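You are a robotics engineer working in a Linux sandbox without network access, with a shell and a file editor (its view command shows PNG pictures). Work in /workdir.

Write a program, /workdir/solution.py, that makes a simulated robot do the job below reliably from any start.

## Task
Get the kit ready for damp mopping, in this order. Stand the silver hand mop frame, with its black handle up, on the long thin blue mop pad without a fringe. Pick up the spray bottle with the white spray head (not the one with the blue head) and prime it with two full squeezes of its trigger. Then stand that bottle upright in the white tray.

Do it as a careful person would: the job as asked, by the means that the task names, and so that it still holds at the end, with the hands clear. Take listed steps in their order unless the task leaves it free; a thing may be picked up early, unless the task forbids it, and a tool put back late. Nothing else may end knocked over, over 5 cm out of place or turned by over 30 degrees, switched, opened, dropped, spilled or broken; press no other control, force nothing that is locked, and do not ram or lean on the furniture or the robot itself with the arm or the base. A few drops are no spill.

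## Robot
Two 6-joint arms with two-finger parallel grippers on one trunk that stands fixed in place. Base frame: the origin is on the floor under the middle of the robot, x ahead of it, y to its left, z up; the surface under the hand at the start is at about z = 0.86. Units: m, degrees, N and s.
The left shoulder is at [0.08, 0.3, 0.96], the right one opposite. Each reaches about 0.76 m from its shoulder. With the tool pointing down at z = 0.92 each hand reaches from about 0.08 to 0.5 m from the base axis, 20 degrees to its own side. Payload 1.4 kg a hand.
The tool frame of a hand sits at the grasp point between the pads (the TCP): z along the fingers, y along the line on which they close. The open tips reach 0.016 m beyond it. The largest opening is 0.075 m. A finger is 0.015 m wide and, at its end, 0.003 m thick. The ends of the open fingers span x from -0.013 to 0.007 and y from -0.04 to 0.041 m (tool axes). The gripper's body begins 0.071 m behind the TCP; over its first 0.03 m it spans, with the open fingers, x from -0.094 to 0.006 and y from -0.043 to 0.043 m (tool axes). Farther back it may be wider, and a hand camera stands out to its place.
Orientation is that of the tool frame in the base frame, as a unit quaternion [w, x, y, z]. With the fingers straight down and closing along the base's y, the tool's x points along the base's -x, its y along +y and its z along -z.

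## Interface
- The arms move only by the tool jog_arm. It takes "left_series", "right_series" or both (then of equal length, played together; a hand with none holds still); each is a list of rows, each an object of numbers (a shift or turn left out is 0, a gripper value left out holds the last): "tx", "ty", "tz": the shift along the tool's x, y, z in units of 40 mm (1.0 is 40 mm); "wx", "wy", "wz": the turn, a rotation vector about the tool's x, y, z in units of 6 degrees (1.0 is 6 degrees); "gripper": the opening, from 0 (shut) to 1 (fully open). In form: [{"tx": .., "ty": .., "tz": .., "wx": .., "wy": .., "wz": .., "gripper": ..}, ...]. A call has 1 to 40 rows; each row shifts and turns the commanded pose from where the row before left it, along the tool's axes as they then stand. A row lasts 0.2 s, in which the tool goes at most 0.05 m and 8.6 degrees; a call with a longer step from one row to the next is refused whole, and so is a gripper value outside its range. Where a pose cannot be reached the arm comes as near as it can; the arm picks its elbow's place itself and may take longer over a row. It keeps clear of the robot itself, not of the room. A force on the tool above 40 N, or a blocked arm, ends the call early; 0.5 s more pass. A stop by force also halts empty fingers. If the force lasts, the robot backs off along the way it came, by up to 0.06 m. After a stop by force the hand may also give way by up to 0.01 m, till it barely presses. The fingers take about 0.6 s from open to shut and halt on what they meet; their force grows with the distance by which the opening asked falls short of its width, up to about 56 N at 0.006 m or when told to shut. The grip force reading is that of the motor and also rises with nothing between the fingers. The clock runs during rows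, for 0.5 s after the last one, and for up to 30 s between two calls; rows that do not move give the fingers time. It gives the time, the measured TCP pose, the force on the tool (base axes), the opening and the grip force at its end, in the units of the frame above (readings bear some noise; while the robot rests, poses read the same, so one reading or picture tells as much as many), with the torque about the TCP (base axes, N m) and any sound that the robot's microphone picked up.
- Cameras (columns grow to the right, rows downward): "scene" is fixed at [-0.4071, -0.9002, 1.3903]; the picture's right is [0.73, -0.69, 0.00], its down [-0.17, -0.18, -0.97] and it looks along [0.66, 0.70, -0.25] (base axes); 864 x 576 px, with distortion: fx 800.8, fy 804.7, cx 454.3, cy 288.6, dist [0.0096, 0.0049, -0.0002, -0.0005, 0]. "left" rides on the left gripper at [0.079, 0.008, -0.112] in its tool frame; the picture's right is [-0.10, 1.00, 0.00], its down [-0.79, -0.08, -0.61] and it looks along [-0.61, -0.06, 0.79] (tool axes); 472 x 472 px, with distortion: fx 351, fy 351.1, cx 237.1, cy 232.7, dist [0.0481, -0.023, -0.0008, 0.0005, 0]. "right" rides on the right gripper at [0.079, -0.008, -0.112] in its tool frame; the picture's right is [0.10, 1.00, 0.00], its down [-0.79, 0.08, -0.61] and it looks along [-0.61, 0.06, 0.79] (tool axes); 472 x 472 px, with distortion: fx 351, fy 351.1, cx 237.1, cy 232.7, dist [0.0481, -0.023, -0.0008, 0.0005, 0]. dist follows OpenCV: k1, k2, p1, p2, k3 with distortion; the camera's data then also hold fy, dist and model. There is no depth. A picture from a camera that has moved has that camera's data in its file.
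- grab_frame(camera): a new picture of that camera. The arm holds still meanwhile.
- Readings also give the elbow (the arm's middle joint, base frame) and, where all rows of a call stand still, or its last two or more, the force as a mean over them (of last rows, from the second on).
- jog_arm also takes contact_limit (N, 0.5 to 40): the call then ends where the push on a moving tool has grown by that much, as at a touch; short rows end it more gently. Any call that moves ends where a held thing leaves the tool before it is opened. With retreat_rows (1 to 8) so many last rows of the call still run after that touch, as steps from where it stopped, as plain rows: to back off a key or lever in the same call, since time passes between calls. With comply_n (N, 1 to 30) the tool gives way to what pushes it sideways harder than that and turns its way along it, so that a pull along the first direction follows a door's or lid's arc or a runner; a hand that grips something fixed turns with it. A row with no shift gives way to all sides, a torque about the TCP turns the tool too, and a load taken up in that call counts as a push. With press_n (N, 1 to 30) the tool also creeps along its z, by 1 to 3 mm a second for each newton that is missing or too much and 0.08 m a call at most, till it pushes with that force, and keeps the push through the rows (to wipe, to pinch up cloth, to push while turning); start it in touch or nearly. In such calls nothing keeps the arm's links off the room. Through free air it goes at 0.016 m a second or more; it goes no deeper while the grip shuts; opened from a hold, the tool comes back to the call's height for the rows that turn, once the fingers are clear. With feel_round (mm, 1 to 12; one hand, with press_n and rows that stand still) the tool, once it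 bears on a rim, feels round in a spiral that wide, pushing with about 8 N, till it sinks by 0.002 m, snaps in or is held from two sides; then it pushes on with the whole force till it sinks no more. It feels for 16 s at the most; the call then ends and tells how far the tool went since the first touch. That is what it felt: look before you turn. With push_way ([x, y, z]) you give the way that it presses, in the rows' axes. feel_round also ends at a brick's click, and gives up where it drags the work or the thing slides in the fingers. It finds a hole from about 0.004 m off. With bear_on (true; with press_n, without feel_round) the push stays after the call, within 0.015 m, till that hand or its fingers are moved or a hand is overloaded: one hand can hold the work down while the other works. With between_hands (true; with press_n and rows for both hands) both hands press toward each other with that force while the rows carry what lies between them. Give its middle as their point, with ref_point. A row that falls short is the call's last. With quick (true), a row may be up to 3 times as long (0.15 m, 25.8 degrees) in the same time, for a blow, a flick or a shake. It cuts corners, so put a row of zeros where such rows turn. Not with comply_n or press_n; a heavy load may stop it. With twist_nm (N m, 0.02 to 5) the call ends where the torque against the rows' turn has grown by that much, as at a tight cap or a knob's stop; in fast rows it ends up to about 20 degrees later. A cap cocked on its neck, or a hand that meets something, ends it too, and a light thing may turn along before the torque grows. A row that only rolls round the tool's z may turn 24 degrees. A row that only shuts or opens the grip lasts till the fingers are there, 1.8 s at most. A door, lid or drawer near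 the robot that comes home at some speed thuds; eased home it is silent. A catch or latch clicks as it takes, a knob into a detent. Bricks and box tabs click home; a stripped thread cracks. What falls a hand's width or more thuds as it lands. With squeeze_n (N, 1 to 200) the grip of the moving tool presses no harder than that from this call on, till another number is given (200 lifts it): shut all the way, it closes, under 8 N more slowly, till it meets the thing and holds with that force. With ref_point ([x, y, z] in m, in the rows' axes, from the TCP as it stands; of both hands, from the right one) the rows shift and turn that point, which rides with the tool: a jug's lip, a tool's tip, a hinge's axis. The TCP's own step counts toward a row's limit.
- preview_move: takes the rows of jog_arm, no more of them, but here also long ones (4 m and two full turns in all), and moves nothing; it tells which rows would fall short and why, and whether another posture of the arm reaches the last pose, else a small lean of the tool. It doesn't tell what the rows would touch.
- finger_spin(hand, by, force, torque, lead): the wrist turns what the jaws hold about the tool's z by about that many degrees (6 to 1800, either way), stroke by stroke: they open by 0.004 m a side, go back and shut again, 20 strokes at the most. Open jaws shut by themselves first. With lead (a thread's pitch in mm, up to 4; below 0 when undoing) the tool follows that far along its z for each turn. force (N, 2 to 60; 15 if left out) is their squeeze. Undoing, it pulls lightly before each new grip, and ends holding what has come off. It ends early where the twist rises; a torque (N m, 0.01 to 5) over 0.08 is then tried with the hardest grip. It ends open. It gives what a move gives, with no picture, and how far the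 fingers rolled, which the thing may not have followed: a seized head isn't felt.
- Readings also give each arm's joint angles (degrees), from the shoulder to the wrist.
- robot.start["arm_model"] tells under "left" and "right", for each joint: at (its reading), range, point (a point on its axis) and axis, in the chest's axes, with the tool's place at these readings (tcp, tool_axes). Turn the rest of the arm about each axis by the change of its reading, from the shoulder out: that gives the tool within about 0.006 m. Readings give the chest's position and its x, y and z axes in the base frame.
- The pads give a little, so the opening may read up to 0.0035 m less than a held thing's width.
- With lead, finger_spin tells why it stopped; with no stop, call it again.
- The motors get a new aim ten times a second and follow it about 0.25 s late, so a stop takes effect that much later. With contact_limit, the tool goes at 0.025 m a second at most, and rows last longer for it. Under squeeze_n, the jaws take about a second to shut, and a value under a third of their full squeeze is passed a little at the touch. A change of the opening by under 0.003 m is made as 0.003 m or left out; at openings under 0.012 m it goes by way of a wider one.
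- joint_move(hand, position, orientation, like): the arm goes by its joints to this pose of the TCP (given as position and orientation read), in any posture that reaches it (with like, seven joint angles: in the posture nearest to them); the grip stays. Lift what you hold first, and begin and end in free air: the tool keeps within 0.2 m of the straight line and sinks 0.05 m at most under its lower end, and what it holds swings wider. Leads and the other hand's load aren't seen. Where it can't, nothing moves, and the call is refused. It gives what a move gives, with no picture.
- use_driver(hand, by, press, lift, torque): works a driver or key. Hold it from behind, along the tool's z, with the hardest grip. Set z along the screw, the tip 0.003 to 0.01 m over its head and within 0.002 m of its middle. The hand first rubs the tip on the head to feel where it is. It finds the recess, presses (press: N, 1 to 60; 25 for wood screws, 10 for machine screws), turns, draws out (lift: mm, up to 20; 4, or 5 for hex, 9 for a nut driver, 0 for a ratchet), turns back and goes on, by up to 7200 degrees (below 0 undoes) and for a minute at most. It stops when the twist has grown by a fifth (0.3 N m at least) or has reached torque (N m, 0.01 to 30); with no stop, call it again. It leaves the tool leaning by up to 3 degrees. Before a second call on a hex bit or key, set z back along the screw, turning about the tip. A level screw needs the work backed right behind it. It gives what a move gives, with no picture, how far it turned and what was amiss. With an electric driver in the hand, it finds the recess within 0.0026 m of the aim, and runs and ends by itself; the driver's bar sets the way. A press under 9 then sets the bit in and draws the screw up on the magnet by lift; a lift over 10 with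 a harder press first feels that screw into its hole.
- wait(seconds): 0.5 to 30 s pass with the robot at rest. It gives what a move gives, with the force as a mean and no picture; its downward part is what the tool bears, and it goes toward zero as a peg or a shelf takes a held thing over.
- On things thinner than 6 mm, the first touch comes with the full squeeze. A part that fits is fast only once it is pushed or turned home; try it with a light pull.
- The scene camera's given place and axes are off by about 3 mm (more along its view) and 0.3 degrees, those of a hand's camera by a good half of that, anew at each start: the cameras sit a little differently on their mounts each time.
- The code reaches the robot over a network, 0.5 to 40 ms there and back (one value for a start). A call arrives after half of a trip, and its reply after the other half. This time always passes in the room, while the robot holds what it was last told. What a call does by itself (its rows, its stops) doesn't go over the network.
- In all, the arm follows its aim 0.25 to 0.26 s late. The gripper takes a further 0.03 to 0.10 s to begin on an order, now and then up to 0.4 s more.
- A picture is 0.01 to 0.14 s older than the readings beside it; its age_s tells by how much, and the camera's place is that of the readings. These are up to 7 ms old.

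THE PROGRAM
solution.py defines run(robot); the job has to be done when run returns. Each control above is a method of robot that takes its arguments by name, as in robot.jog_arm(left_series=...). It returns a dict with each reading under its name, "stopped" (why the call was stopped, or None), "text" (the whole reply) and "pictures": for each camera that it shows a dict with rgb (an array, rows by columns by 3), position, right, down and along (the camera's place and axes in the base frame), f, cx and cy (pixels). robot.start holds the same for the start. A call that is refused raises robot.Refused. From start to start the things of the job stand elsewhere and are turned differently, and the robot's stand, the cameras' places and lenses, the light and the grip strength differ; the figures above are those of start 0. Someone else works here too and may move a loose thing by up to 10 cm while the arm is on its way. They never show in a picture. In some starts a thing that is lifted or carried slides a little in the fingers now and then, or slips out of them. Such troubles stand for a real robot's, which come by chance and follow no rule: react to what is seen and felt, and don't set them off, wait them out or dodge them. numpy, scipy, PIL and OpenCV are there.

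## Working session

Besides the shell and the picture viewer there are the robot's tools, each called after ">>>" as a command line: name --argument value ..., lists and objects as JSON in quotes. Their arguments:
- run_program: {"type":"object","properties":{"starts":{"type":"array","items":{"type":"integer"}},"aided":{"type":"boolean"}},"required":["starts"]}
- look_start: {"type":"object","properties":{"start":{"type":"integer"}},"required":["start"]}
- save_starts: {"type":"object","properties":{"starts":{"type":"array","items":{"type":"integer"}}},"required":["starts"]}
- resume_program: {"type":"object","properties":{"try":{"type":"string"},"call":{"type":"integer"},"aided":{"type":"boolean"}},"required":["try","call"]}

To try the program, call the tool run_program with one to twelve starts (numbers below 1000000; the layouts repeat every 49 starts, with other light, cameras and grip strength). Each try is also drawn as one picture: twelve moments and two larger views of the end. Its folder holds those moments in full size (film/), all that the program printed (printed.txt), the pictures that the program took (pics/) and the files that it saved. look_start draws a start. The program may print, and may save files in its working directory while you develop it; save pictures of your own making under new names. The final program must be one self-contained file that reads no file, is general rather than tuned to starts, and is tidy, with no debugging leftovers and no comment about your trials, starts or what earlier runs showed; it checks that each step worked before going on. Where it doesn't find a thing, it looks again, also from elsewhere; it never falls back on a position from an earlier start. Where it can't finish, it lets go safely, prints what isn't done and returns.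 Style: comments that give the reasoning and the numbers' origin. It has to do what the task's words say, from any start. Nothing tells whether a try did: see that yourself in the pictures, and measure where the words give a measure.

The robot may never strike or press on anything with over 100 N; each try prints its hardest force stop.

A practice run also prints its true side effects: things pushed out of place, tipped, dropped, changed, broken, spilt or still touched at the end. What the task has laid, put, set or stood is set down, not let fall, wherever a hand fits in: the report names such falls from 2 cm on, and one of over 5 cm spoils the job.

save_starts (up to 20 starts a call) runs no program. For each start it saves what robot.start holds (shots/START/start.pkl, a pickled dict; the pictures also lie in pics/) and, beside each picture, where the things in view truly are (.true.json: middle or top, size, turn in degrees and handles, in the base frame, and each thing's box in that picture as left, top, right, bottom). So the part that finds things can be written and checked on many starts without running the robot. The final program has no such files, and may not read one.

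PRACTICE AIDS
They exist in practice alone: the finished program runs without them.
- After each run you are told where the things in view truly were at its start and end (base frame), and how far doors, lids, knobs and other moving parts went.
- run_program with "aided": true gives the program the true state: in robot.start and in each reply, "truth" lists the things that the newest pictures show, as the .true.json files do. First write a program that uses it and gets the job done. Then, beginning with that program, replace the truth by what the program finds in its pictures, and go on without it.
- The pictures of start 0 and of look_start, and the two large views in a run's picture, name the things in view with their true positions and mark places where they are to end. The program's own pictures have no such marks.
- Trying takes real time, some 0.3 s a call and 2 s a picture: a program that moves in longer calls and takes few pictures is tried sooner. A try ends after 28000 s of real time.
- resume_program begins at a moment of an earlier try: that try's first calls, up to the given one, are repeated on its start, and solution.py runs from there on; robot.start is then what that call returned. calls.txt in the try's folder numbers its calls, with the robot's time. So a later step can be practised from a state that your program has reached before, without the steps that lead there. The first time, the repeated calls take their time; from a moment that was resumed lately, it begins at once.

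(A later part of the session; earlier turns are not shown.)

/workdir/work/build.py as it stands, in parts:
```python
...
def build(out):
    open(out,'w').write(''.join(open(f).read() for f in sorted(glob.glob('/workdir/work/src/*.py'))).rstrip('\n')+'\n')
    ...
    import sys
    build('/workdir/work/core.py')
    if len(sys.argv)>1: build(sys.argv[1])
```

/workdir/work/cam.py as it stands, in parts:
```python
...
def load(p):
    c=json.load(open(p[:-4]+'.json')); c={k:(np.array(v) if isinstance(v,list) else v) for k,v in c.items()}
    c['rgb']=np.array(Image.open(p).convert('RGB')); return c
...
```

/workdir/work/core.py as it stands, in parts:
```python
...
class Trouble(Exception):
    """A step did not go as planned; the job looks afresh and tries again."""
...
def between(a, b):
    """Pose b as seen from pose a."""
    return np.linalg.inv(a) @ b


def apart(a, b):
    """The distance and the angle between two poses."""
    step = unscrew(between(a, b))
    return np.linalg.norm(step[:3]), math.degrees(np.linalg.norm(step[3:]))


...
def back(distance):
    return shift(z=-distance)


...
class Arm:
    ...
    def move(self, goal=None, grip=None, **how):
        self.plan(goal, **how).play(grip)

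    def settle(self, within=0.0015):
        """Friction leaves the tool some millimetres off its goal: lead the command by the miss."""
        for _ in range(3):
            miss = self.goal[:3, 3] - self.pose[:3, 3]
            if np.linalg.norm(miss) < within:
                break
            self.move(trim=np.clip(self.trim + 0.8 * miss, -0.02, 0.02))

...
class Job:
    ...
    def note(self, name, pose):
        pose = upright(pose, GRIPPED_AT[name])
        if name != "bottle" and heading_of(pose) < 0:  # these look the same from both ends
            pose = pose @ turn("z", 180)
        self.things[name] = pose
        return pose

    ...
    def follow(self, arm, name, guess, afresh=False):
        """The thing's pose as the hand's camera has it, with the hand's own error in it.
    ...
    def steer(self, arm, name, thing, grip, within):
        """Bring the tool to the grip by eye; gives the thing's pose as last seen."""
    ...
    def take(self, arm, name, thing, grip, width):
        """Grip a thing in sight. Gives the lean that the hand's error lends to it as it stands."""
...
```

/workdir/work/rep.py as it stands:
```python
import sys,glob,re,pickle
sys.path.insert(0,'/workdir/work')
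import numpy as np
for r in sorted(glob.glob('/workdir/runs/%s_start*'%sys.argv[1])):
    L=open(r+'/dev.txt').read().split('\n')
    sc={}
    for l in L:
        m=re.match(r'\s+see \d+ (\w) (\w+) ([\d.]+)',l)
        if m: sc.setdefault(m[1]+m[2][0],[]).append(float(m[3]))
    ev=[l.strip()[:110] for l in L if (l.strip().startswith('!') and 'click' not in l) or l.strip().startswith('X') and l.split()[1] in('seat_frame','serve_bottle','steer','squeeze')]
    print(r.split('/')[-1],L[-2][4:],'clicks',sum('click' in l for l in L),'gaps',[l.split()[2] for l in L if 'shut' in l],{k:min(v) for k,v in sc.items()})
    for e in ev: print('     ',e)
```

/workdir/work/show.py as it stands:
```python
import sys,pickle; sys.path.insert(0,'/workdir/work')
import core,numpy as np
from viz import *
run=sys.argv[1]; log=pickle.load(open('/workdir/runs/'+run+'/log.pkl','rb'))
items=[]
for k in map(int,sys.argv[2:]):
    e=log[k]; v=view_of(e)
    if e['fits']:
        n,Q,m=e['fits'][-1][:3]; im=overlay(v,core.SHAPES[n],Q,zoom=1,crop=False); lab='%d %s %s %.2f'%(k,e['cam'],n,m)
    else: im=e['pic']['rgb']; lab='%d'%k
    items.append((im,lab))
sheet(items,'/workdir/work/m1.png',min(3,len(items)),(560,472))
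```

View /workdir/work/m1.png

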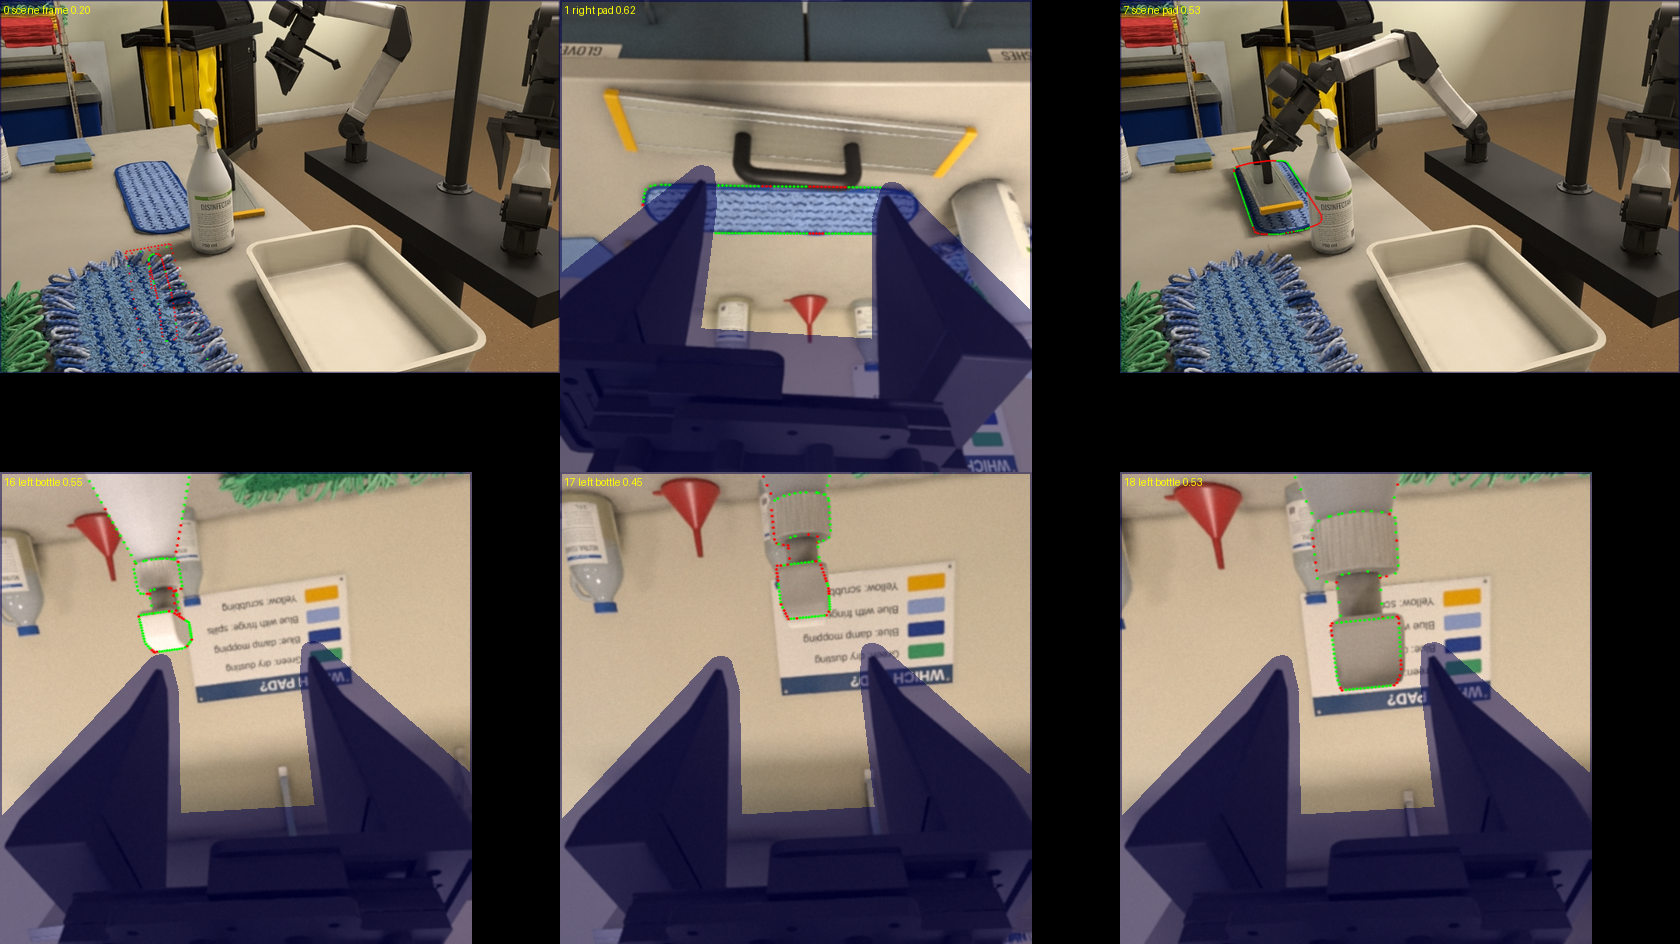

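```bash
cd /workdir; cat > work/ed.py <<'E'
class Ed:
    def __init__(s,n): import glob; s.p=glob.glob('/workdir/work/src/%s*'%n)[0]; s.s=open(s.p).read()
    def rep(s,a,b):
        assert s.s.count(a)==1,(s.s.count(a),a); s.s=s.s.replace(a,b); return s
    def span(s,a,b,new):
        i=s.s.index(a); j=s.s.index(b,i); s.s=s.s[:i]+new+s.s[j:]; return s
    def save(s):
        open(s.p,'w').write(s.s); import build; build.build('/workdir/work/core.py')
E
cd work; python3 - <<'E'
from ed import Ed
e=Ed('50')
e.span('    def steer(','    def take(','''    def steer(self, arm, name, thing, grip, within, standoff=0.0):
        """Bring the tool by eye to the standoff before the grip; gives the thing's pose as last seen."""
        grip = grip @ back(standoff)
        first = thing @ grip
        for _ in range(5):
            arm.move(thing @ grip, step=0.02)
            arm.settle(within / 2)
            thing = self.follow(arm, name, thing)
            if apart(first, thing @ grip)[0] > 0.01 + within + standoff / 4:  # from afar it is seen less exactly
                raise Trouble(f"the {name} has moved, or the hand pushes it")
            miss = between(thing @ grip, arm.pose)[:3, 3]
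            if np.linalg.norm(miss * (1, 1, 0.5)) < within:  # the depth matters less
                return thing
        raise Trouble(f"the {arm.side} hand does not get into line with the {name}")

    def close_in(self, arm, name, thing, grip, within):
        for standoff, allowed in ((0.085, 0.015), (0.04, within + 0.001), (0, within)):
            thing = self.steer(arm, name, thing, grip, allowed, standoff)
        return thing

''')
e.rep('''        del self.held[arm.side]
        arm.move(arm.goal @ back(0.08)''','''        name, grip, _ = self.held.pop(arm.side)
        self.note(name, arm.pose @ np.linalg.inv(grip))
        arm.move(arm.goal @ back(0.08)''')
e.save()
E
```

```text
(no output)
```

>>> run_program --starts '[6,7,8,9,10,11,13,14,15,16,17,18]' --aided true

```text
start 6: the program ran to its end; ended at 283 s after 166 calls; force stops 0; side effects: none; picture: runs/021_start6/film.png
truly, at the start (base frame, m): hand mop frame middle [0.464, -0.338, 0.902], turned -96.0 degrees; damp mop pad middle [0.65, -0.31, 0.865], its own corners [[0.589, -0.111, 0.865], [0.576, -0.504, 0.865], [0.711, -0.509, 0.865], [0.724, -0.116, 0.865]], 100% lying open; disinfectant spray bottle middle [0.6, 0.01, 0.975], turned -90.0 degrees; trigger middle [0.6, 0.047, 1.094], turned to -0.0 degrees (shut 0.0, open 20.0); soaking tray middle [0.502, 0.32, 0.895], turned -14.0 degrees; high absorbency mop pad middle [0.8, 0.27, 0.871], its own corners [[0.723, 0.467, 0.871], [0.737, 0.068, 0.871], [0.877, 0.073, 0.871], [0.863, 0.472, 0.871]], 100% lying open; glove drawer middle [0.59, -0.557, 0.719], slid to 0.0 (shut 0.0, open 0.4); spray head middle [0.6, 0.021, 1.011], turned -90.0 degrees
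truly, at the end (base frame, m): hand mop frame middle [0.678, -0.319, 0.912], turned -92.0 degrees; damp mop pad middle [0.675, -0.311, 0.865], its own corners [[0.611, -0.113, 0.865], [0.605, -0.507, 0.865], [0.74, -0.509, 0.865], [0.746, -0.115, 0.865]], 100% lying open; disinfectant spray bottle middle [0.498, 0.314, 0.979], turned 166.0 degrees; trigger middle [0.534, 0.305, 1.098], turned to -0.0 degrees (shut 0.0, open 20.0); soaking tray middle [0.502, 0.32, 0.895], turned -14.0 degrees; spray head middle [0.509, 0.311, 1.015], turned 166.0 degrees
truly, parts that move: trigger turns from 0 (shut) to 20 (open) degrees: -0 at the start, -0 to 20 on the way, -0 at the end; glove drawer slides from 0 (shut) to 400 (open) mm: 0 at the start, 0 to 0 on the way, 0 at the end; brush drawer slides from 0 (shut) to 400 (open) mm: 0 at the start, 0 to 0 on the way, 0 at the end; trigger turns from 0 (shut) to 20 (open) degrees: -0 at the start, -0 to -0 on the way, -0 at the end; trigger turns from 0 (shut) to 20 (open) degrees: -0 at the start, -0 to -0 on the way, -0 at the end
Looking again, since stopped in row 21 (right hand): the held thing left the tool; the commanded pose is now the measured one
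Looking again, since stopped in row 8 (right hand): the held thing left the tool; the commanded pose is now the measured one
Looking again, since stopped in row 11 (right hand): the held thing left the tool; the commanded pose is now the measured one
Done: the frame stands on the pad, and the primed bottle in the tray.

start 7: the program ran to its end; ended at 170 s after 89 calls; force stops 0; side effects: none; picture: runs/021_start7/film.png
truly, at the start (base frame, m): hand mop frame middle [0.426, -0.391, 0.902], turned 89.0 degrees; damp mop pad middle [0.65, -0.31, 0.865], its own corners [[0.589, -0.111, 0.865], [0.576, -0.504, 0.865], [0.711, -0.509, 0.865], [0.724, -0.116, 0.865]], 100% lying open; disinfectant spray bottle middle [0.6, 0.01, 0.975], turned -90.0 degrees; trigger middle [0.6, 0.047, 1.094], turned to -0.0 degrees (shut 0.0, open 20.0); soaking tray middle [0.517, 0.331, 0.895], turned 174.0 degrees; glove drawer middle [0.59, -0.557, 0.719], slid to 0.0 (shut 0.0, open 0.4); pad drawer middle [0.59, 0.557, 0.719], slid to 0.0 (shut 0.0, open 0.4); brush drawer middle [0.59, 0.0, 0.719], slid to 0.0 (shut 0.0, open 0.4)
truly, at the end (base frame, m): hand mop frame middle [0.654, -0.299, 0.912], turned 87.0 degrees; damp mop pad middle [0.65, -0.31, 0.865], its own corners [[0.589, -0.111, 0.865], [0.576, -0.505, 0.865], [0.711, -0.509, 0.865], [0.724, -0.116, 0.865]], 100% lying open; disinfectant spray bottle middle [0.509, 0.341, 0.979], turned 163.0 degrees; trigger middle [0.544, 0.331, 1.098], turned to -0.0 degrees (shut 0.0, open 20.0); soaking tray middle [0.517, 0.331, 0.895], turned 175.0 degrees; spray head middle [0.519, 0.338, 1.015], turned 163.0 degrees
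truly, parts that move: trigger turns from 0 (shut) to 20 (open) degrees: -0 at the start, -0 to 20 on the way, -0 at the end; glove drawer slides from 0 (shut) to 400 (open) mm: 0 at the start, 0 to 0 on the way, 0 at the end; pad drawer slides from 0 (shut) to 400 (open) mm: 0 at the start, 0 to 0 on the way, 0 at the end; brush drawer slides from 0 (shut) to 400 (open) mm: 0 at the start, 0 to 0 on the way, 0 at the end
Done: the frame stands on the pad, and the primed bottle in the tray.

start 8: the program ran to its end; ended at 184 s after 99 calls; force stops 0; side effects: none; picture: runs/021_start8/film.png
truly, at the start (base frame, m): hand mop frame middle [0.411, -0.239, 0.902], turned -84.0 degrees; damp mop pad middle [0.6, -0.21, 0.865], its own corners [[0.539, -0.011, 0.865], [0.526, -0.404, 0.865], [0.661, -0.409, 0.865], [0.674, -0.016, 0.865]], 100% lying open; disinfectant spray bottle middle [0.55, 0.11, 0.975], turned -90.0 degrees; trigger middle [0.55, 0.147, 1.094], turned to -0.0 degrees (shut 0.0, open 20.0); soaking tray middle [0.5, 0.38, 0.895], turned 0.0 degrees; high absorbency mop pad middle [0.75, 0.37, 0.871], its own corners [[0.673, 0.567, 0.871], [0.687, 0.168, 0.871], [0.827, 0.173, 0.871], [0.813, 0.572, 0.871]], 100% lying open; spray head middle [0.55, 0.121, 1.011], turned -90.0 degrees; sponge middle [0.76, -0.5, 0.876]
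truly, at the end (base frame, m): hand mop frame middle [0.605, -0.204, 0.912], turned -93.0 degrees; damp mop pad middle [0.6, -0.21, 0.865], its own corners [[0.539, -0.011, 0.865], [0.526, -0.405, 0.865], [0.661, -0.409, 0.865], [0.674, -0.016, 0.865]], 100% lying open; disinfectant spray bottle middle [0.499, 0.376, 0.979], turned 164.0 degrees; trigger middle [0.535, 0.366, 1.098], turned to -0.0 degrees (shut 0.0, open 20.0); soaking tray middle [0.5, 0.38, 0.895], turned 0.0 degrees; spray head middle [0.51, 0.373, 1.015], turned 164.0 degrees
truly, parts that move: trigger turns from 0 (shut) to 20 (open) degrees: -0 at the start, -0 to 20 on the way, -0 at the end; glove drawer slides from 0 (shut) to 400 (open) mm: 0 at the start, 0 to 0 on the way, 0 at the end; brush drawer slides from 0 (shut) to 400 (open) mm: 0 at the start, 0 to 0 on the way, 0 at the end
Done: the frame stands on the pad, and the primed bottle in the tray.

start 9: the program ran to its end; ended at 173 s after 90 calls; force stops 0; side effects: none; picture: runs/021_start9/film.png
truly, at the start (base frame, m): hand mop frame middle [0.426, -0.235, 0.902], turned 99.0 degrees; damp mop pad middle [0.6, -0.26, 0.865], its own corners [[0.539, -0.061, 0.865], [0.526, -0.454, 0.865], [0.661, -0.459, 0.865], [0.674, -0.066, 0.865]], 100% lying open; disinfectant spray bottle middle [0.55, 0.06, 0.975], turned -90.0 degrees; trigger middle [0.55, 0.097, 1.094], turned to -0.0 degrees (shut 0.0, open 20.0); soaking tray middle [0.469, 0.354, 0.895], turned 16.0 degrees; brush drawer middle [0.54, 0.05, 0.719], slid to 0.0 (shut 0.0, open 0.4); high absorbency mop pad middle [0.75, 0.32, 0.871], its own corners [[0.673, 0.517, 0.871], [0.687, 0.118, 0.871], [0.827, 0.123, 0.871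], [0.813, 0.522, 0.871]], 100% lying open; glove drawer middle [0.54, -0.507, 0.719], slid to 0.0 (shut 0.0, open 0.4); spray head middle [0.55, 0.071, 1.011], turned -90.0 degrees
truly, at the end (base frame, m): hand mop frame middle [0.603, -0.264, 0.912], turned 88.0 degrees; damp mop pad middle [0.601, -0.26, 0.865], its own corners [[0.54, -0.061, 0.865], [0.526, -0.455, 0.865], [0.661, -0.459, 0.865], [0.675, -0.066, 0.865]], 100% lying open; disinfectant spray bottle middle [0.479, 0.339, 0.979], turned 166.0 degrees; trigger middle [0.515, 0.33, 1.098], turned to -0.0 degrees (shut 0.0, open 20.0); soaking tray middle [0.469, 0.354, 0.895], turned 16.0 degrees; spray head middle [0.49, 0.337, 1.015], turned 166.0 degrees
truly, parts that move: trigger turns from 0 (shut) to 20 (open) degrees: -0 at the start, -0 to 20 on the way, -0 at the end; brush drawer slides from 0 (shut) to 400 (open) mm: 0 at the start, 0 to 0 on the way, 0 at the end; glove drawer slides from 0 (shut) to 400 (open) mm: 0 at the start, 0 to 0 on the way, 0 at the end; trigger turns from 0 (shut) to 20 (open) degrees: -0 at the start, -0 to -0 on the way, -0 at the end; trigger turns from 0 (shut) to 20 (open) degrees: -0 at the start, -0 to -0 on the way, -0 at the end
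Done: the frame stands on the pad, and the primed bottle in the tray.

start 10: the program ran to its end; ended at 186 s after 98 calls; force stops 0; side effects: none; picture: runs/021_start10/film.png
truly, at the start (base frame, m): hand mop frame middle [0.411, -0.275, 0.902], turned -93.0 degrees; damp mop pad middle [0.6, -0.16, 0.865], its own corners [[0.539, 0.039, 0.865], [0.526, -0.354, 0.865], [0.661, -0.359, 0.865], [0.674, 0.034, 0.865]], 100% lying open; disinfectant spray bottle middle [0.55, 0.16, 0.975], turned -90.0 degrees; trigger middle [0.55, 0.197, 1.094], turned to -0.0 degrees (shut 0.0, open 20.0); soaking tray middle [0.46, 0.468, 0.895], turned -9.0 degrees; brush drawer middle [0.54, 0.15, 0.719], slid to 0.0 (shut 0.0, open 0.4); sponge middle [0.76, -0.45, 0.876]; spray head middle [0.55, 0.171, 1.011], turned -90.0 degrees; high absorbency mop pad middle [0.75, 0.42, 0.871], its own corners [[0.673, 0.617, 0.871], [0.687, 0.218, 0.871], [0.827, 0.223, 0.871], [0.813, 0.622, 0.871]], 100% lying open; microfibre cloth middle [0.803, -0.627, 0.863], its own corners [[0.696, -0.53, 0.864], [0.704, -0.727, 0.863], [0.903, -0.72, 0.863], [0.895, -0.523, 0.864]], 100% lying open
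truly, at the end (base frame, m): hand mop frame middle [0.598, -0.156, 0.912], turned -92.0 degrees; damp mop pad middle [0.6, -0.16, 0.865], its own corners [[0.54, 0.039, 0.865], [0.526, -0.355, 0.865], [0.661, -0.359, 0.865], [0.675, 0.034, 0.865]], 100% lying open; disinfectant spray bottle middle [0.461, 0.47, 0.979], turned 178.0 degrees; trigger middle [0.498, 0.469, 1.098], turned to -0.0 degrees (shut 0.0, open 20.0); soaking tray middle [0.46, 0.468, 0.895], turned -9.0 degrees; spray head middle [0.472, 0.47, 1.015], turned 178.0 degrees
truly, parts that move: trigger turns from 0 (shut) to 20 (open) degrees: -0 at the start, -0 to 20 on the way, -0 at the end; brush drawer slides from 0 (shut) to 400 (open) mm: 0 at the start, 0 to 0 on the way, 0 at the end; glove drawer slides from 0 (shut) to 400 (open) mm: 0 at the start, 0 to 0 on the way, 0 at the end
Done: the frame stands on the pad, and the primed bottle in the tray.

start 11: the program ran to its end; ended at 172 s after 95 calls; force stops 0; side effects: none; picture: runs/021_start11/film.png
truly, at the start (base frame, m): hand mop frame middle [0.46, -0.234, 0.902], turned 88.0 degrees; damp mop pad middle [0.6, -0.26, 0.865], its own corners [[0.539, -0.061, 0.865], [0.526, -0.454, 0.865], [0.661, -0.459, 0.865], [0.674, -0.066, 0.865]], 100% lying open; disinfectant spray bottle middle [0.55, 0.06, 0.975], turned -90.0 degrees; trigger middle [0.55, 0.097, 1.094], turned to -0.0 degrees (shut 0.0, open 20.0); soaking tray middle [0.483, 0.415, 0.895], turned 5.0 degrees; brush drawer middle [0.54, 0.05, 0.719], slid to 0.0 (shut 0.0, open 0.4); glove drawer middle [0.54, -0.507, 0.719], slid to 0.0 (shut 0.0, open 0.4); spray head middle [0.55, 0.071, 1.011], turned -90.0 degrees
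truly, at the end (base frame, m): hand mop frame middle [0.607, -0.25, 0.912], turned 94.0 degrees; damp mop pad middle [0.601, -0.262, 0.865], its own corners [[0.54, -0.063, 0.865], [0.528, -0.456, 0.865], [0.663, -0.461, 0.865], [0.675, -0.067, 0.865]], 100% lying open; disinfectant spray bottle middle [0.481, 0.422, 0.979], turned 163.0 degrees; trigger middle [0.517, 0.411, 1.098], turned to -0.0 degrees (shut 0.0, open 20.0); soaking tray middle [0.483, 0.415, 0.895], turned 5.0 degrees; spray head middle [0.492, 0.418, 1.015], turned 163.0 degrees
truly, parts that move: trigger turns from 0 (shut) to 20 (open) degrees: -0 at the start, -0 to 20 on the way, -0 at the end; brush drawer slides from 0 (shut) to 400 (open) mm: 0 at the start, 0 to 0 on the way, 0 at the end; glove drawer slides from 0 (shut) to 400 (open) mm: 0 at the start, 0 to 0 on the way, 0 at the end
Done: the frame stands on the pad, and the primed bottle in the tray.

start 13: the program ran to its end; ended at 180 s after 98 calls; force stops 0; side effects: none; picture: runs/021_start13/film.png
truly, at the start (base frame, m): hand mop frame middle [0.484, -0.378, 0.902], turned -96.0 degrees; damp mop pad middle [0.65, -0.31, 0.865], its own corners [[0.589, -0.111, 0.865], [0.576, -0.504, 0.865], [0.711, -0.509, 0.865], [0.724, -0.116, 0.865]], 100% lying open; disinfectant spray bottle middle [0.6, 0.01, 0.975], turned -90.0 degrees; trigger middle [0.6, 0.047, 1.094], turned to -0.0 degrees (shut 0.0, open 20.0); soaking tray middle [0.503, 0.301, 0.895], turned -164.0 degrees; high absorbency mop pad middle [0.8, 0.27, 0.871], its own corners [[0.723, 0.467, 0.871], [0.737, 0.068, 0.871], [0.877, 0.073, 0.871], [0.863, 0.472, 0.871]], 100% lying open; glove drawer middle [0.59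, -0.557, 0.719], slid to 0.0 (shut 0.0, open 0.4); brush drawer middle [0.59, 0.0, 0.719], slid to 0.0 (shut 0.0, open 0.4); spray head middle [0.6, 0.021, 1.011], turned -90.0 degrees
truly, at the end (base frame, m): hand mop frame middle [0.658, -0.32, 0.912], turned -91.0 degrees; damp mop pad middle [0.65, -0.31, 0.865], its own corners [[0.589, -0.111, 0.865], [0.576, -0.505, 0.865], [0.711, -0.509, 0.865], [0.724, -0.115, 0.865]], 100% lying open; disinfectant spray bottle middle [0.496, 0.297, 0.979], turned 163.0 degrees; trigger middle [0.532, 0.286, 1.098], turned to -0.0 degrees (shut 0.0, open 20.0); soaking tray middle [0.503, 0.301, 0.895], turned -164.0 degrees; spray head middle [0.507, 0.294, 1.015], turned 163.0 degrees
truly, parts that move: trigger turns from 0 (shut) to 20 (open) degrees: -0 at the start, -0 to 20 on the way, -0 at the end; glove drawer slides from 0 (shut) to 400 (open) mm: 0 at the start, 0 to 0 on the way, 0 at the end; brush drawer slides from 0 (shut) to 400 (open) mm: 0 at the start, 0 to 0 on the way, 0 at the end
Done: the frame stands on the pad, and the primed bottle in the tray.

start 14: the program ran to its end; ended at 225 s after 124 calls; force stops 0; side effects: none; picture: runs/021_start14/film.png
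truly, at the start (base frame, m): hand mop frame middle [0.459, -0.213, 0.902], turned 94.0 degrees; damp mop pad middle [0.65, -0.31, 0.865], its own corners [[0.589, -0.111, 0.865], [0.576, -0.504, 0.865], [0.711, -0.509, 0.865], [0.724, -0.116, 0.865]], 100% lying open; disinfectant spray bottle middle [0.6, 0.01, 0.975], turned -90.0 degrees; trigger middle [0.6, 0.047, 1.094], turned to -0.0 degrees (shut 0.0, open 20.0); soaking tray middle [0.524, 0.322, 0.895], turned -158.0 degrees; glove drawer middle [0.59, -0.557, 0.719], slid to 0.0 (shut 0.0, open 0.4); pad drawer middle [0.59, 0.557, 0.719], slid to 0.0 (shut 0.0, open 0.4); brush drawer middle [0.59, 0.0, 0.719], slid to 0.0 (shut 0.0, open 0.4)
truly, at the end (base frame, m): hand mop frame middle [0.651, -0.294, 0.912], turned 90.0 degrees; damp mop pad middle [0.646, -0.308, 0.865], its own corners [[0.587, -0.109, 0.865], [0.571, -0.502, 0.865], [0.706, -0.507, 0.865], [0.722, -0.114, 0.865]], 100% lying open; disinfectant spray bottle middle [0.516, 0.322, 0.979], turned 151.0 degrees; trigger middle [0.549, 0.304, 1.098], turned to -0.0 degrees (shut 0.0, open 20.0); soaking tray middle [0.524, 0.322, 0.895], turned -158.0 degrees; spray head middle [0.526, 0.317, 1.015], turned 151.0 degrees
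truly, parts that move: trigger turns from 0 (shut) to 20 (open) degrees: -0 at the start, -0 to 20 on the way, -0 at the end; glove drawer slides from 0 (shut) to 400 (open) mm: 0 at the start, 0 to 0 on the way, 0 at the end; pad drawer slides from 0 (shut) to 400 (open) mm: 0 at the start, 0 to 0 on the way, 0 at the end; brush drawer slides from 0 (shut) to 400 (open) mm: 0 at the start, 0 to 0 on the way, 0 at the end
Done: the frame stands on the pad, and the primed bottle in the tray.

start 15: the program ran to its end; ended at 186 s after 112 calls; force stops 0; side effects: none; picture: runs/021_start15/film.png
truly, at the start (base frame, m): hand mop frame middle [0.449, -0.343, 0.902], turned 96.0 degrees; damp mop pad middle [0.6, -0.26, 0.865], its own corners [[0.539, -0.061, 0.865], [0.526, -0.454, 0.865], [0.661, -0.459, 0.865], [0.674, -0.066, 0.865]], 100% lying open; disinfectant spray bottle middle [0.55, 0.06, 0.975], turned -90.0 degrees; trigger middle [0.55, 0.097, 1.094], turned to -0.0 degrees (shut 0.0, open 20.0); soaking tray middle [0.517, 0.376, 0.895], turned -180.0 degrees; glove drawer middle [0.54, -0.507, 0.719], slid to 0.0 (shut 0.0, open 0.4); brush drawer middle [0.54, 0.05, 0.719], slid to 0.0 (shut 0.0, open 0.4); spray head middle [0.55, 0.071, 1.011], turned -90.0 degrees; pad drawer middle [0.54, 0.607, 0.719], slid to 0.0 (shut 0.0, open 0.4); high absorbency mop pad middle [0.75, 0.32, 0.871], its own corners [[0.673, 0.517, 0.871], [0.687, 0.118, 0.871], [0.827, 0.123, 0.871], [0.813, 0.522, 0.871]], 100% lying open
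truly, at the end (base frame, m): hand mop frame middle [0.606, -0.249, 0.912], turned 88.0 degrees; damp mop pad middle [0.6, -0.26, 0.865], its own corners [[0.539, -0.061, 0.865], [0.526, -0.454, 0.865], [0.661, -0.459, 0.865], [0.674, -0.065, 0.865]], 100% lying open; disinfectant spray bottle middle [0.519, 0.384, 0.979], turned 180.0 degrees; trigger middle [0.556, 0.384, 1.098], turned to -0.0 degrees (shut 0.0, open 20.0); soaking tray middle [0.517, 0.376, 0.895], turned -180.0 degrees; spray head middle [0.53, 0.384, 1.015], turned 180.0 degrees
truly, parts that move: trigger turns from 0 (shut) to 20 (open) degrees: -0 at the start, -0 to 20 on the way, -0 at the end; glove drawer slides from 0 (shut) to 400 (open) mm: 0 at the start, 0 to 0 on the way, 0 at the end; brush drawer slides from 0 (shut) to 400 (open) mm: 0 at the start, 0 to 0 on the way, 0 at the end; pad drawer slides from 0 (shut) to 400 (open) mm: 0 at the start, 0 to 0 on the way, 0 at the end
Done: the frame stands on the pad, and the primed bottle in the tray.

start 16: the program ran to its end; ended at 178 s after 100 calls; force stops 0; side effects: none; picture: runs/021_start16/film.png
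truly, at the start (base frame, m): hand mop frame middle [0.462, -0.305, 0.902], turned -101.0 degrees; damp mop pad middle [0.65, -0.31, 0.865], its own corners [[0.589, -0.111, 0.865], [0.576, -0.504, 0.865], [0.711, -0.509, 0.865], [0.724, -0.116, 0.865]], 100% lying open; disinfectant spray bottle middle [0.6, 0.01, 0.975], turned -90.0 degrees; trigger middle [0.6, 0.047, 1.094], turned to -0.0 degrees (shut 0.0, open 20.0); soaking tray middle [0.516, 0.339, 0.895], turned -174.0 degrees; glove drawer middle [0.59, -0.557, 0.719], slid to 0.0 (shut 0.0, open 0.4); pad drawer middle [0.59, 0.557, 0.719], slid to 0.0 (shut 0.0, open 0.4); brush drawer middle [0.59, 0.0, 0.719], slid to 0.0 (shut 0.0, open 0.4)
truly, at the end (base frame, m): hand mop frame middle [0.661, -0.306, 0.912], turned -91.0 degrees; damp mop pad middle [0.65, -0.31, 0.865], its own corners [[0.588, -0.111, 0.865], [0.576, -0.504, 0.865], [0.711, -0.508, 0.865], [0.723, -0.115, 0.865]], 100% lying open; disinfectant spray bottle middle [0.505, 0.344, 0.979], turned 165.0 degrees; trigger middle [0.541, 0.334, 1.098], turned to -0.0 degrees (shut 0.0, open 20.0); soaking tray middle [0.516, 0.339, 0.895], turned -174.0 degrees; spray head middle [0.516, 0.341, 1.015], turned 165.0 degrees
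truly, parts that move: trigger turns from 0 (shut) to 20 (open) degrees: -0 at the start, -0 to 20 on the way, -0 at the end; glove drawer slides from 0 (shut) to 400 (open) mm: 0 at the start, 0 to 0 on the way, 0 at the end; pad drawer slides from 0 (shut) to 400 (open) mm: 0 at the start, 0 to 0 on the way, 0 at the end; brush drawer slides from 0 (shut) to 400 (open) mm: 0 at the start, 0 to 0 on the way, 0 at the end
Done: the frame stands on the pad, and the primed bottle in the tray.

start 17: the program ran to its end; ended at 174 s after 100 calls; force stops 0; side effects: none; picture: runs/021_start17/film.png
truly, at the start (base frame, m): hand mop frame middle [0.428, -0.376, 0.902], turned 80.0 degrees; damp mop pad middle [0.6, -0.36, 0.865], its own corners [[0.539, -0.161, 0.865], [0.526, -0.554, 0.865], [0.661, -0.559, 0.865], [0.674, -0.166, 0.865]], 100% lying open; disinfectant spray bottle middle [0.55, -0.04, 0.975], turned -90.0 degrees; trigger middle [0.55, -0.003, 1.094], turned to -0.0 degrees (shut 0.0, open 20.0); soaking tray middle [0.47, 0.239, 0.895], turned 5.0 degrees; pad drawer middle [0.54, 0.507, 0.719], slid to 0.0 (shut 0.0, open 0.4); glove drawer middle [0.54, -0.607, 0.719], slid to 0.0 (shut 0.0, open 0.4); high absorbency mop pad middle [0.75, 0.22, 0.871], its own corners [[0.673, 0.417, 0.871], [0.687, 0.018, 0.871], [0.827, 0.023, 0.871], [0.813, 0.422, 0.871]], 100% lying open; brush drawer middle [0.54, -0.05, 0.719], slid to 0.0 (shut 0.0, open 0.4); spray head middle [0.55, -0.029, 1.011], turned -90.0 degrees
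truly, at the end (base frame, m): hand mop frame middle [0.612, -0.367, 0.912], turned 88.0 degrees; damp mop pad middle [0.598, -0.361, 0.865], its own corners [[0.536, -0.162, 0.865], [0.525, -0.556, 0.865], [0.66, -0.56, 0.865], [0.671, -0.166, 0.865]], 100% lying open; disinfectant spray bottle middle [0.462, 0.239, 0.979], turned 152.0 degrees; trigger middle [0.495, 0.222, 1.098], turned to -0.0 degrees (shut 0.0, open 20.0); soaking tray middle [0.47, 0.239, 0.895], turned 5.0 degrees; spray head middle [0.472, 0.234, 1.015], turned 152.0 degrees
truly, parts that move: trigger turns from 0 (shut) to 20 (open) degrees: -0 at the start, -0 to 20 on the way, -0 at the end; pad drawer slides from 0 (shut) to 400 (open) mm: 0 at the start, 0 to 0 on the way, 0 at the end; glove drawer slides from 0 (shut) to 400 (open) mm: 0 at the start, 0 to 0 on the way, 0 at the end; brush drawer slides from 0 (shut) to 400 (open) mm: 0 at the start, 0 to 0 on the way, 0 at the end
Done: the frame stands on the pad, and the primed bottle in the tray.

start 18: the program ran to its end; ended at 252 s after 127 calls; force stops 0; side effects: none; picture: runs/021_start18/film.png
truly, at the start (base frame, m): hand mop frame middle [0.449, -0.334, 0.902], turned 81.0 degrees; damp mop pad middle [0.65, -0.31, 0.865], its own corners [[0.589, -0.111, 0.865], [0.576, -0.504, 0.865], [0.711, -0.509, 0.865], [0.724, -0.116, 0.865]], 100% lying open; disinfectant spray bottle middle [0.6, 0.01, 0.975], turned -90.0 degrees; trigger middle [0.6, 0.047, 1.094], turned to -0.0 degrees (shut 0.0, open 20.0); soaking tray middle [0.55, 0.28, 0.895], turned 0.0 degrees; glove drawer middle [0.59, -0.557, 0.719], slid to 0.0 (shut 0.0, open 0.4); pad drawer middle [0.59, 0.557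, 0.719], slid to 0.0 (shut 0.0, open 0.4); brush drawer middle [0.59, 0.0, 0.719], slid to 0.0 (shut 0.0, open 0.4)
truly, at the end (base frame, m): hand mop frame middle [0.658, -0.31, 0.912], turned 88.0 degrees; damp mop pad middle [0.655, -0.308, 0.865], its own corners [[0.592, -0.11, 0.865], [0.582, -0.503, 0.865], [0.717, -0.507, 0.865], [0.727, -0.113, 0.865]], 100% lying open; disinfectant spray bottle middle [0.523, 0.029, 0.975], turned 178.0 degrees; trigger middle [0.56, 0.028, 1.094], turned to -0.0 degrees (shut 0.0, open 20.0); soaking tray middle [0.55, 0.28, 0.895], turned 0.0 degrees
truly, parts that move: trigger turns from 0 (shut) to 20 (open) degrees: -0 at the start, -0 to -0 on the way, -0 at the end; glove drawer slides from 0 (shut) to 400 (open) mm: 0 at the start, 0 to 0 on the way, 0 at the end; pad drawer slides from 0 (shut) to 400 (open) mm: 0 at the start, 0 to 0 on the way, 0 at the end; brush drawer slides from 0 (shut) to 400 (open) mm: 0 at the start, 0 to 0 on the way, 0 at the end
Looking again, since the bottle is not where it was
Looking again, since the bottle is not where it was
Looking again, since the bottle is not where it was
Looking again, since the bottle is not where it was
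Looking again, since the bottle is not where it was
Looking again, since the bottle is not where it was
Looking again, since the bottle is not where it was
Not done: the bottle does not stand in the tray; it has had 0 of 2 squeezes.
```

```bash
cd /workdir; python3 work/rep.py 021 | cut -c1-200 | head -24; grep -v "steer\|withdraw" runs/021_start18/dev.txt | cut -c1-100 | sed -n 38,75p; grep "TRUE\|!" runs/021_start6/dev.txt | cut -c1-100 | head -24
```

```text
021_start10 calls 98 t 184.4 cpu 33 pics 32 clicks 2 gaps ['0.0215', '0.0319', '0.0232', '0.049', '0.0493'] {'sf': 0.31, 'rf': 0.49, 'rp': 0.2, 'sb': 0.44, 'sp': 0.52, 'st': 0.59, 'rb': 0.44, 'lb': 0.
021_start11 calls 95 t 170.0 cpu 31 pics 31 clicks 2 gaps ['0.0217', '0.0317', '0.0232', '0.0488', '0.0488'] {'sf': 0.46, 'sp': 0.56, 'sb': 0.53, 'rf': 0.46, 'st': 0.47, 'rb': 0.43, 'lb': 0.51}
021_start13 calls 98 t 178.3 cpu 32 pics 31 clicks 2 gaps ['0.0213', '0.0319', '0.0235', '0.049', '0.0493'] {'sf': 0.58, 'sp': 0.52, 'sb': 0.55, 'rf': 0.42, 'st': 0.5, 'rb': 0.41, 'lb': 0.5}
021_start14 calls 124 t 223.3 cpu 43 pics 41 clicks 2 gaps ['0.0216', '0.0216', '0.0318', '0.0232', '0.0492', '0.049'] {'sf': 0.31, 'rf': 0.43, 'rp': 0.27, 'sb': 0.49, 'sp': 0.52, 'st': 0.52, 'rb': 0.
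021_start15 calls 112 t 183.8 cpu 33 pics 36 clicks 2 gaps ['0.0217', '0.0319', '0.0229', '0.049', '0.049'] {'sf': 0.44, 'sp': 0.58, 'sb': 0.57, 'rf': 0.46, 'st': 0.42, 'rb': 0.45, 'lb': 0.49}
021_start16 calls 100 t 176.5 cpu 35 pics 33 clicks 2 gaps ['0.0213', '0.0319', '0.023', '0.049', '0.049'] {'sf': 0.5, 'sp': 0.59, 'sb': 0.52, 'rf': 0.4, 'st': 0.52, 'rb': 0.42, 'lb': 0.38}
021_start17 calls 100 t 172.1 cpu 32 pics 33 clicks 2 gaps ['0.0213', '0.0319', '0.0232', '0.0491', '0.0494'] {'sf': 0.51, 'sp': 0.63, 'sb': 0.53, 'rf': 0.44, 'st': 0.53, 'rb': 0.43, 'lb': 0.53}
021_start18 calls 127 t 252.3 cpu 37 pics 35 clicks 0 gaps ['0.0216', '0.032'] {'sf': 0.48, 'sp': 0.51, 'sb': 0.53, 'rf': 0.44, 'st': 0.44, 'rb': 0.51, 'lb': 0.21}
      X serve_bottle Trouble('the bottle is not where it was')
      X serve_bottle Trouble('the bottle is not where it was')
      X serve_bottle Trouble('the bottle is not where it was')
      X serve_bottle Trouble('the bottle is not where it was')
      X serve_bottle Trouble('the bottle is not where it was')
      X serve_bottle Trouble('the bottle is not where it was')
      X serve_bottle Trouble('the bottle is not where it was')
021_start6 calls 166 t 281.1 cpu 49 pics 52 clicks 2 gaps ['0.021', '0.021', '0.021', '0.0211', '0.0318', '0.023', '0.049', '0.0494'] {'sf': 0.51, 'sp': 0.58, 'sb': 0.57, 'rf': 0.51, 'st': 0.5, 'rb': 
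      ! 15 stopped in row 21 (right hand): the held thing left the tool; the commanded pose is now the measured one 
      X seat_frame Trouble('stopped in row 21 (right hand): the held thing left the tool; the commanded pose is now 
      ! 35 stopped in row 8 (right hand): the held thing left the tool; the commanded pose is now the measured one [
      X seat_frame Trouble('stopped in row 8 (right hand): the held thing left the tool; the commanded pose is now t
      ! 55 stopped in row 11 (right hand): the held thing left the tool; the commanded pose is now the measured one 
      X seat_frame Trouble('stopped in row 11 (right hand): the held thing left the tool; the commanded pose is now 
021_start7 calls 89 t 168.6 cpu 30 pics 30 clicks 2 gaps ['0.0217', '0.032', '0.0233', '0.0487', '0.049'] {'sf': 0.4, 'sp': 0.63, 'sb': 0.49, 'rf': 0.45, 'st': 0.57, 'rb': 0.45, 'lb': 0.48}
021_start8 calls 99 t 182.2 cpu 31 pics 32 clicks 2 gaps ['0.0211', '0.0316', '0.0231', '0.0496', '0.0494'] {'sf': 0.39, 'sp': 0.6, 'sb': 0.46, 'rf': 0.47, 'st': 0.55, 'rb': 0.46, 'lb': 0.47}
    see 13 r bottle 0.55 [-1.4  1.  -0.3] hd 91 lean 1
    see 14 r bottle 0.55 [0.5 0.4 0.9] hd 90 lean 2
    shut r 0.032 49.7
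   take r 42 miss [ 1.1  0.9 -0.1] 0.5 trim [ 3.  2. -5.] lead 5 gap 0.032
   put_down r 46 miss [ 1.6  1.8 -6.2] 0.6 trim [0. 0. 0.] lead 7 gap 0.064
      TRUE bottle [0.523 0.029 0.86 ] hd -2 lean 0
    see 15 r bottle 0.60 [-1.7 -5.  -3.3] hd -1 lean 3
   rest r 48 miss [ 0.3 -2.1 -2.8] 0.3 trim [0. 0. 0.] lead 4 gap 0.064
    see 16 l bottle 0.26 [-18.9  39.7  14.6] hd -2 lean 3
  X pick_up_bottle Trouble('the bottle is not where it was')
  X serve_bottle Trouble('the bottle is not where it was')
clear_hands call 50 t 102.5
serve_bottle call 57 t 116.1
    see 17 s tray 0.47 [-0.4  2.9 10.2] hd 90 lean 0
    see 18 s bottle 0.53 [ 0.2 25.   8.5] hd -1 lean 0
    see 18 s bottle 0.53 [ 0.2 -0.5  8.7] hd -2 lean 0
pick_up_bottle call 59 t 116.1
    see 19 l bottle 0.31 [-56.3  25.4   0.8] hd -16 lean 5
  X pick_up_bottle Trouble('the bottle is not where it was')
  X serve_bottle Trouble('the bottle is not where it was')
clear_hands call 61 t 123.0
serve_bottle call 68 t 136.2
    see 20 s tray 0.44 [-6.6 22.9  0.3] hd 90 lean 0
    see 20 s tray 0.45 [0.547 0.318 0.861] hd 90 lean 0
    see 21 r bottle 0.54 [  0.4 -30.6  13.4] hd -1 lean 2
    see 21 r bottle 0.55 [ 0.4  0.3 13.4] hd -1 lean 2
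pick_up_bottle call 72 t 145.3
    see 22 l bottle 0.21 [ 31.7   5.  -10.8] hd -19 lean 1
  X pick_up_bottle Trouble('the bottle is not where it was')
  X serve_bottle Trouble('the bottle is not where it was')
clear_hands call 74 t 151.8
serve_bottle call 81 t 165.2
    see 23 s tray 0.45 [ 2.  -3.2  1.8] hd 90 lean 0
    see 24 s bottle 0.54 [-0.  28.5  9.7] hd -2 lean 0
    see 24 s bottle 0.54 [-0.7  1.6  8.8] hd -2 lean 0
pick_up_bottle call 83 t 165.2
    see 25 l bottle 0.29 [18.9 -0.8  2. ] hd -17 lean 1
  X pick_up_bottle Trouble('the bottle is not where it was')
      TRUE frame [ 0.464 -0.338  0.86 ] hd 84 lean 0
      TRUE pad [ 0.65 -0.31  0.86] hd 88 lean 0
      TRUE bottle [0.6  0.01 0.86] hd 90 lean 0
      TRUE tray [0.502 0.32  0.86 ] hd 166 lean 0
    ! 15 stopped in row 21 (right hand): the held thing left the tool; the commanded pose is now the
      TRUE frame [ 0.606 -0.303  0.87 ] hd 87 lean 0
    ! 35 stopped in row 8 (right hand): the held thing left the tool; the commanded pose is now the 
      TRUE frame [ 0.62  -0.305  0.87 ] hd 87 lean 0
      TRUE pad [ 0.666 -0.311  0.86 ] hd 88 lean 0
    ! 55 stopped in row 11 (right hand): the held thing left the tool; the commanded pose is now the
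      TRUE frame [ 0.628 -0.314  0.87 ] hd 89 lean 0
      TRUE pad [ 0.676 -0.312  0.86 ] hd 89 lean 0
      TRUE frame [ 0.686 -0.315  0.928] hd 89 lean 0
      TRUE bottle [0.561 0.118 0.976] hd -70 lean 91
      TRUE frame [ 0.682 -0.316  0.917] hd 89 lean 0
      TRUE frame [ 0.678 -0.319  0.87 ] hd 88 lean 0
      TRUE bottle [0.6  0.01 0.86] hd 90 lean 0
      TRUE bottle [0.486 0.034 0.86 ] hd -4 lean 0
      TRUE bottle [0.442 0.028 0.897] hd -9 lean 1
    ! 145 None ['heard: click']
    ! 150 None ['heard: click']
      TRUE bottle [0.438 0.031 0.896] hd -9 lean 2
      TRUE bottle [0.49  0.312 0.957] hd -14 lean 5
      TRUE bottle [0.498 0.314 0.864] hd -14 lean 0
```

```bash
cd /workdir; python3 work/show.py 021_start18 15 16 18 19 22 25; grep "TRUE bottle" runs/021_start18/dev.txt; python3 - <<'E'
import pickle
log=pickle.load(open('/workdir/runs/021_start6/log.pkl','rb'))
for k,e in enumerate(log[:30]):
    print(k,e['cam'],[(n[:22],t['n'],t.get('middle')) for n,t in e['T'].items() if 'bottle' in n]) if k>20 else 0
E
```

```text
      TRUE bottle [0.6  0.01 0.86] hd 90 lean 0
      TRUE bottle [0.523 0.029 0.86 ] hd -2 lean 0
21 right [('disinfectant spray bot', 23, None)]
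22 right [('disinfectant spray bot', 24, None)]
23 right [('disinfectant spray bot', 25, None)]
24 scene [('disinfectant spray bot', 26, None), ('surface cleaner spray ', 26, None)]
25 right [('disinfectant spray bot', 27, None), ('surface cleaner spray ', 27, None)]
26 scene [('disinfectant spray bot', 28, None), ('surface cleaner spray ', 27, None)]
27 scene [('disinfectant spray bot', 29, None), ('surface cleaner spray ', 27, None)]
28 scene [('disinfectant spray bot', 30, None), ('surface cleaner spray ', 27, None)]
29 right [('disinfectant spray bot', 31, None), ('surface cleaner spray ', 27, None)]
```

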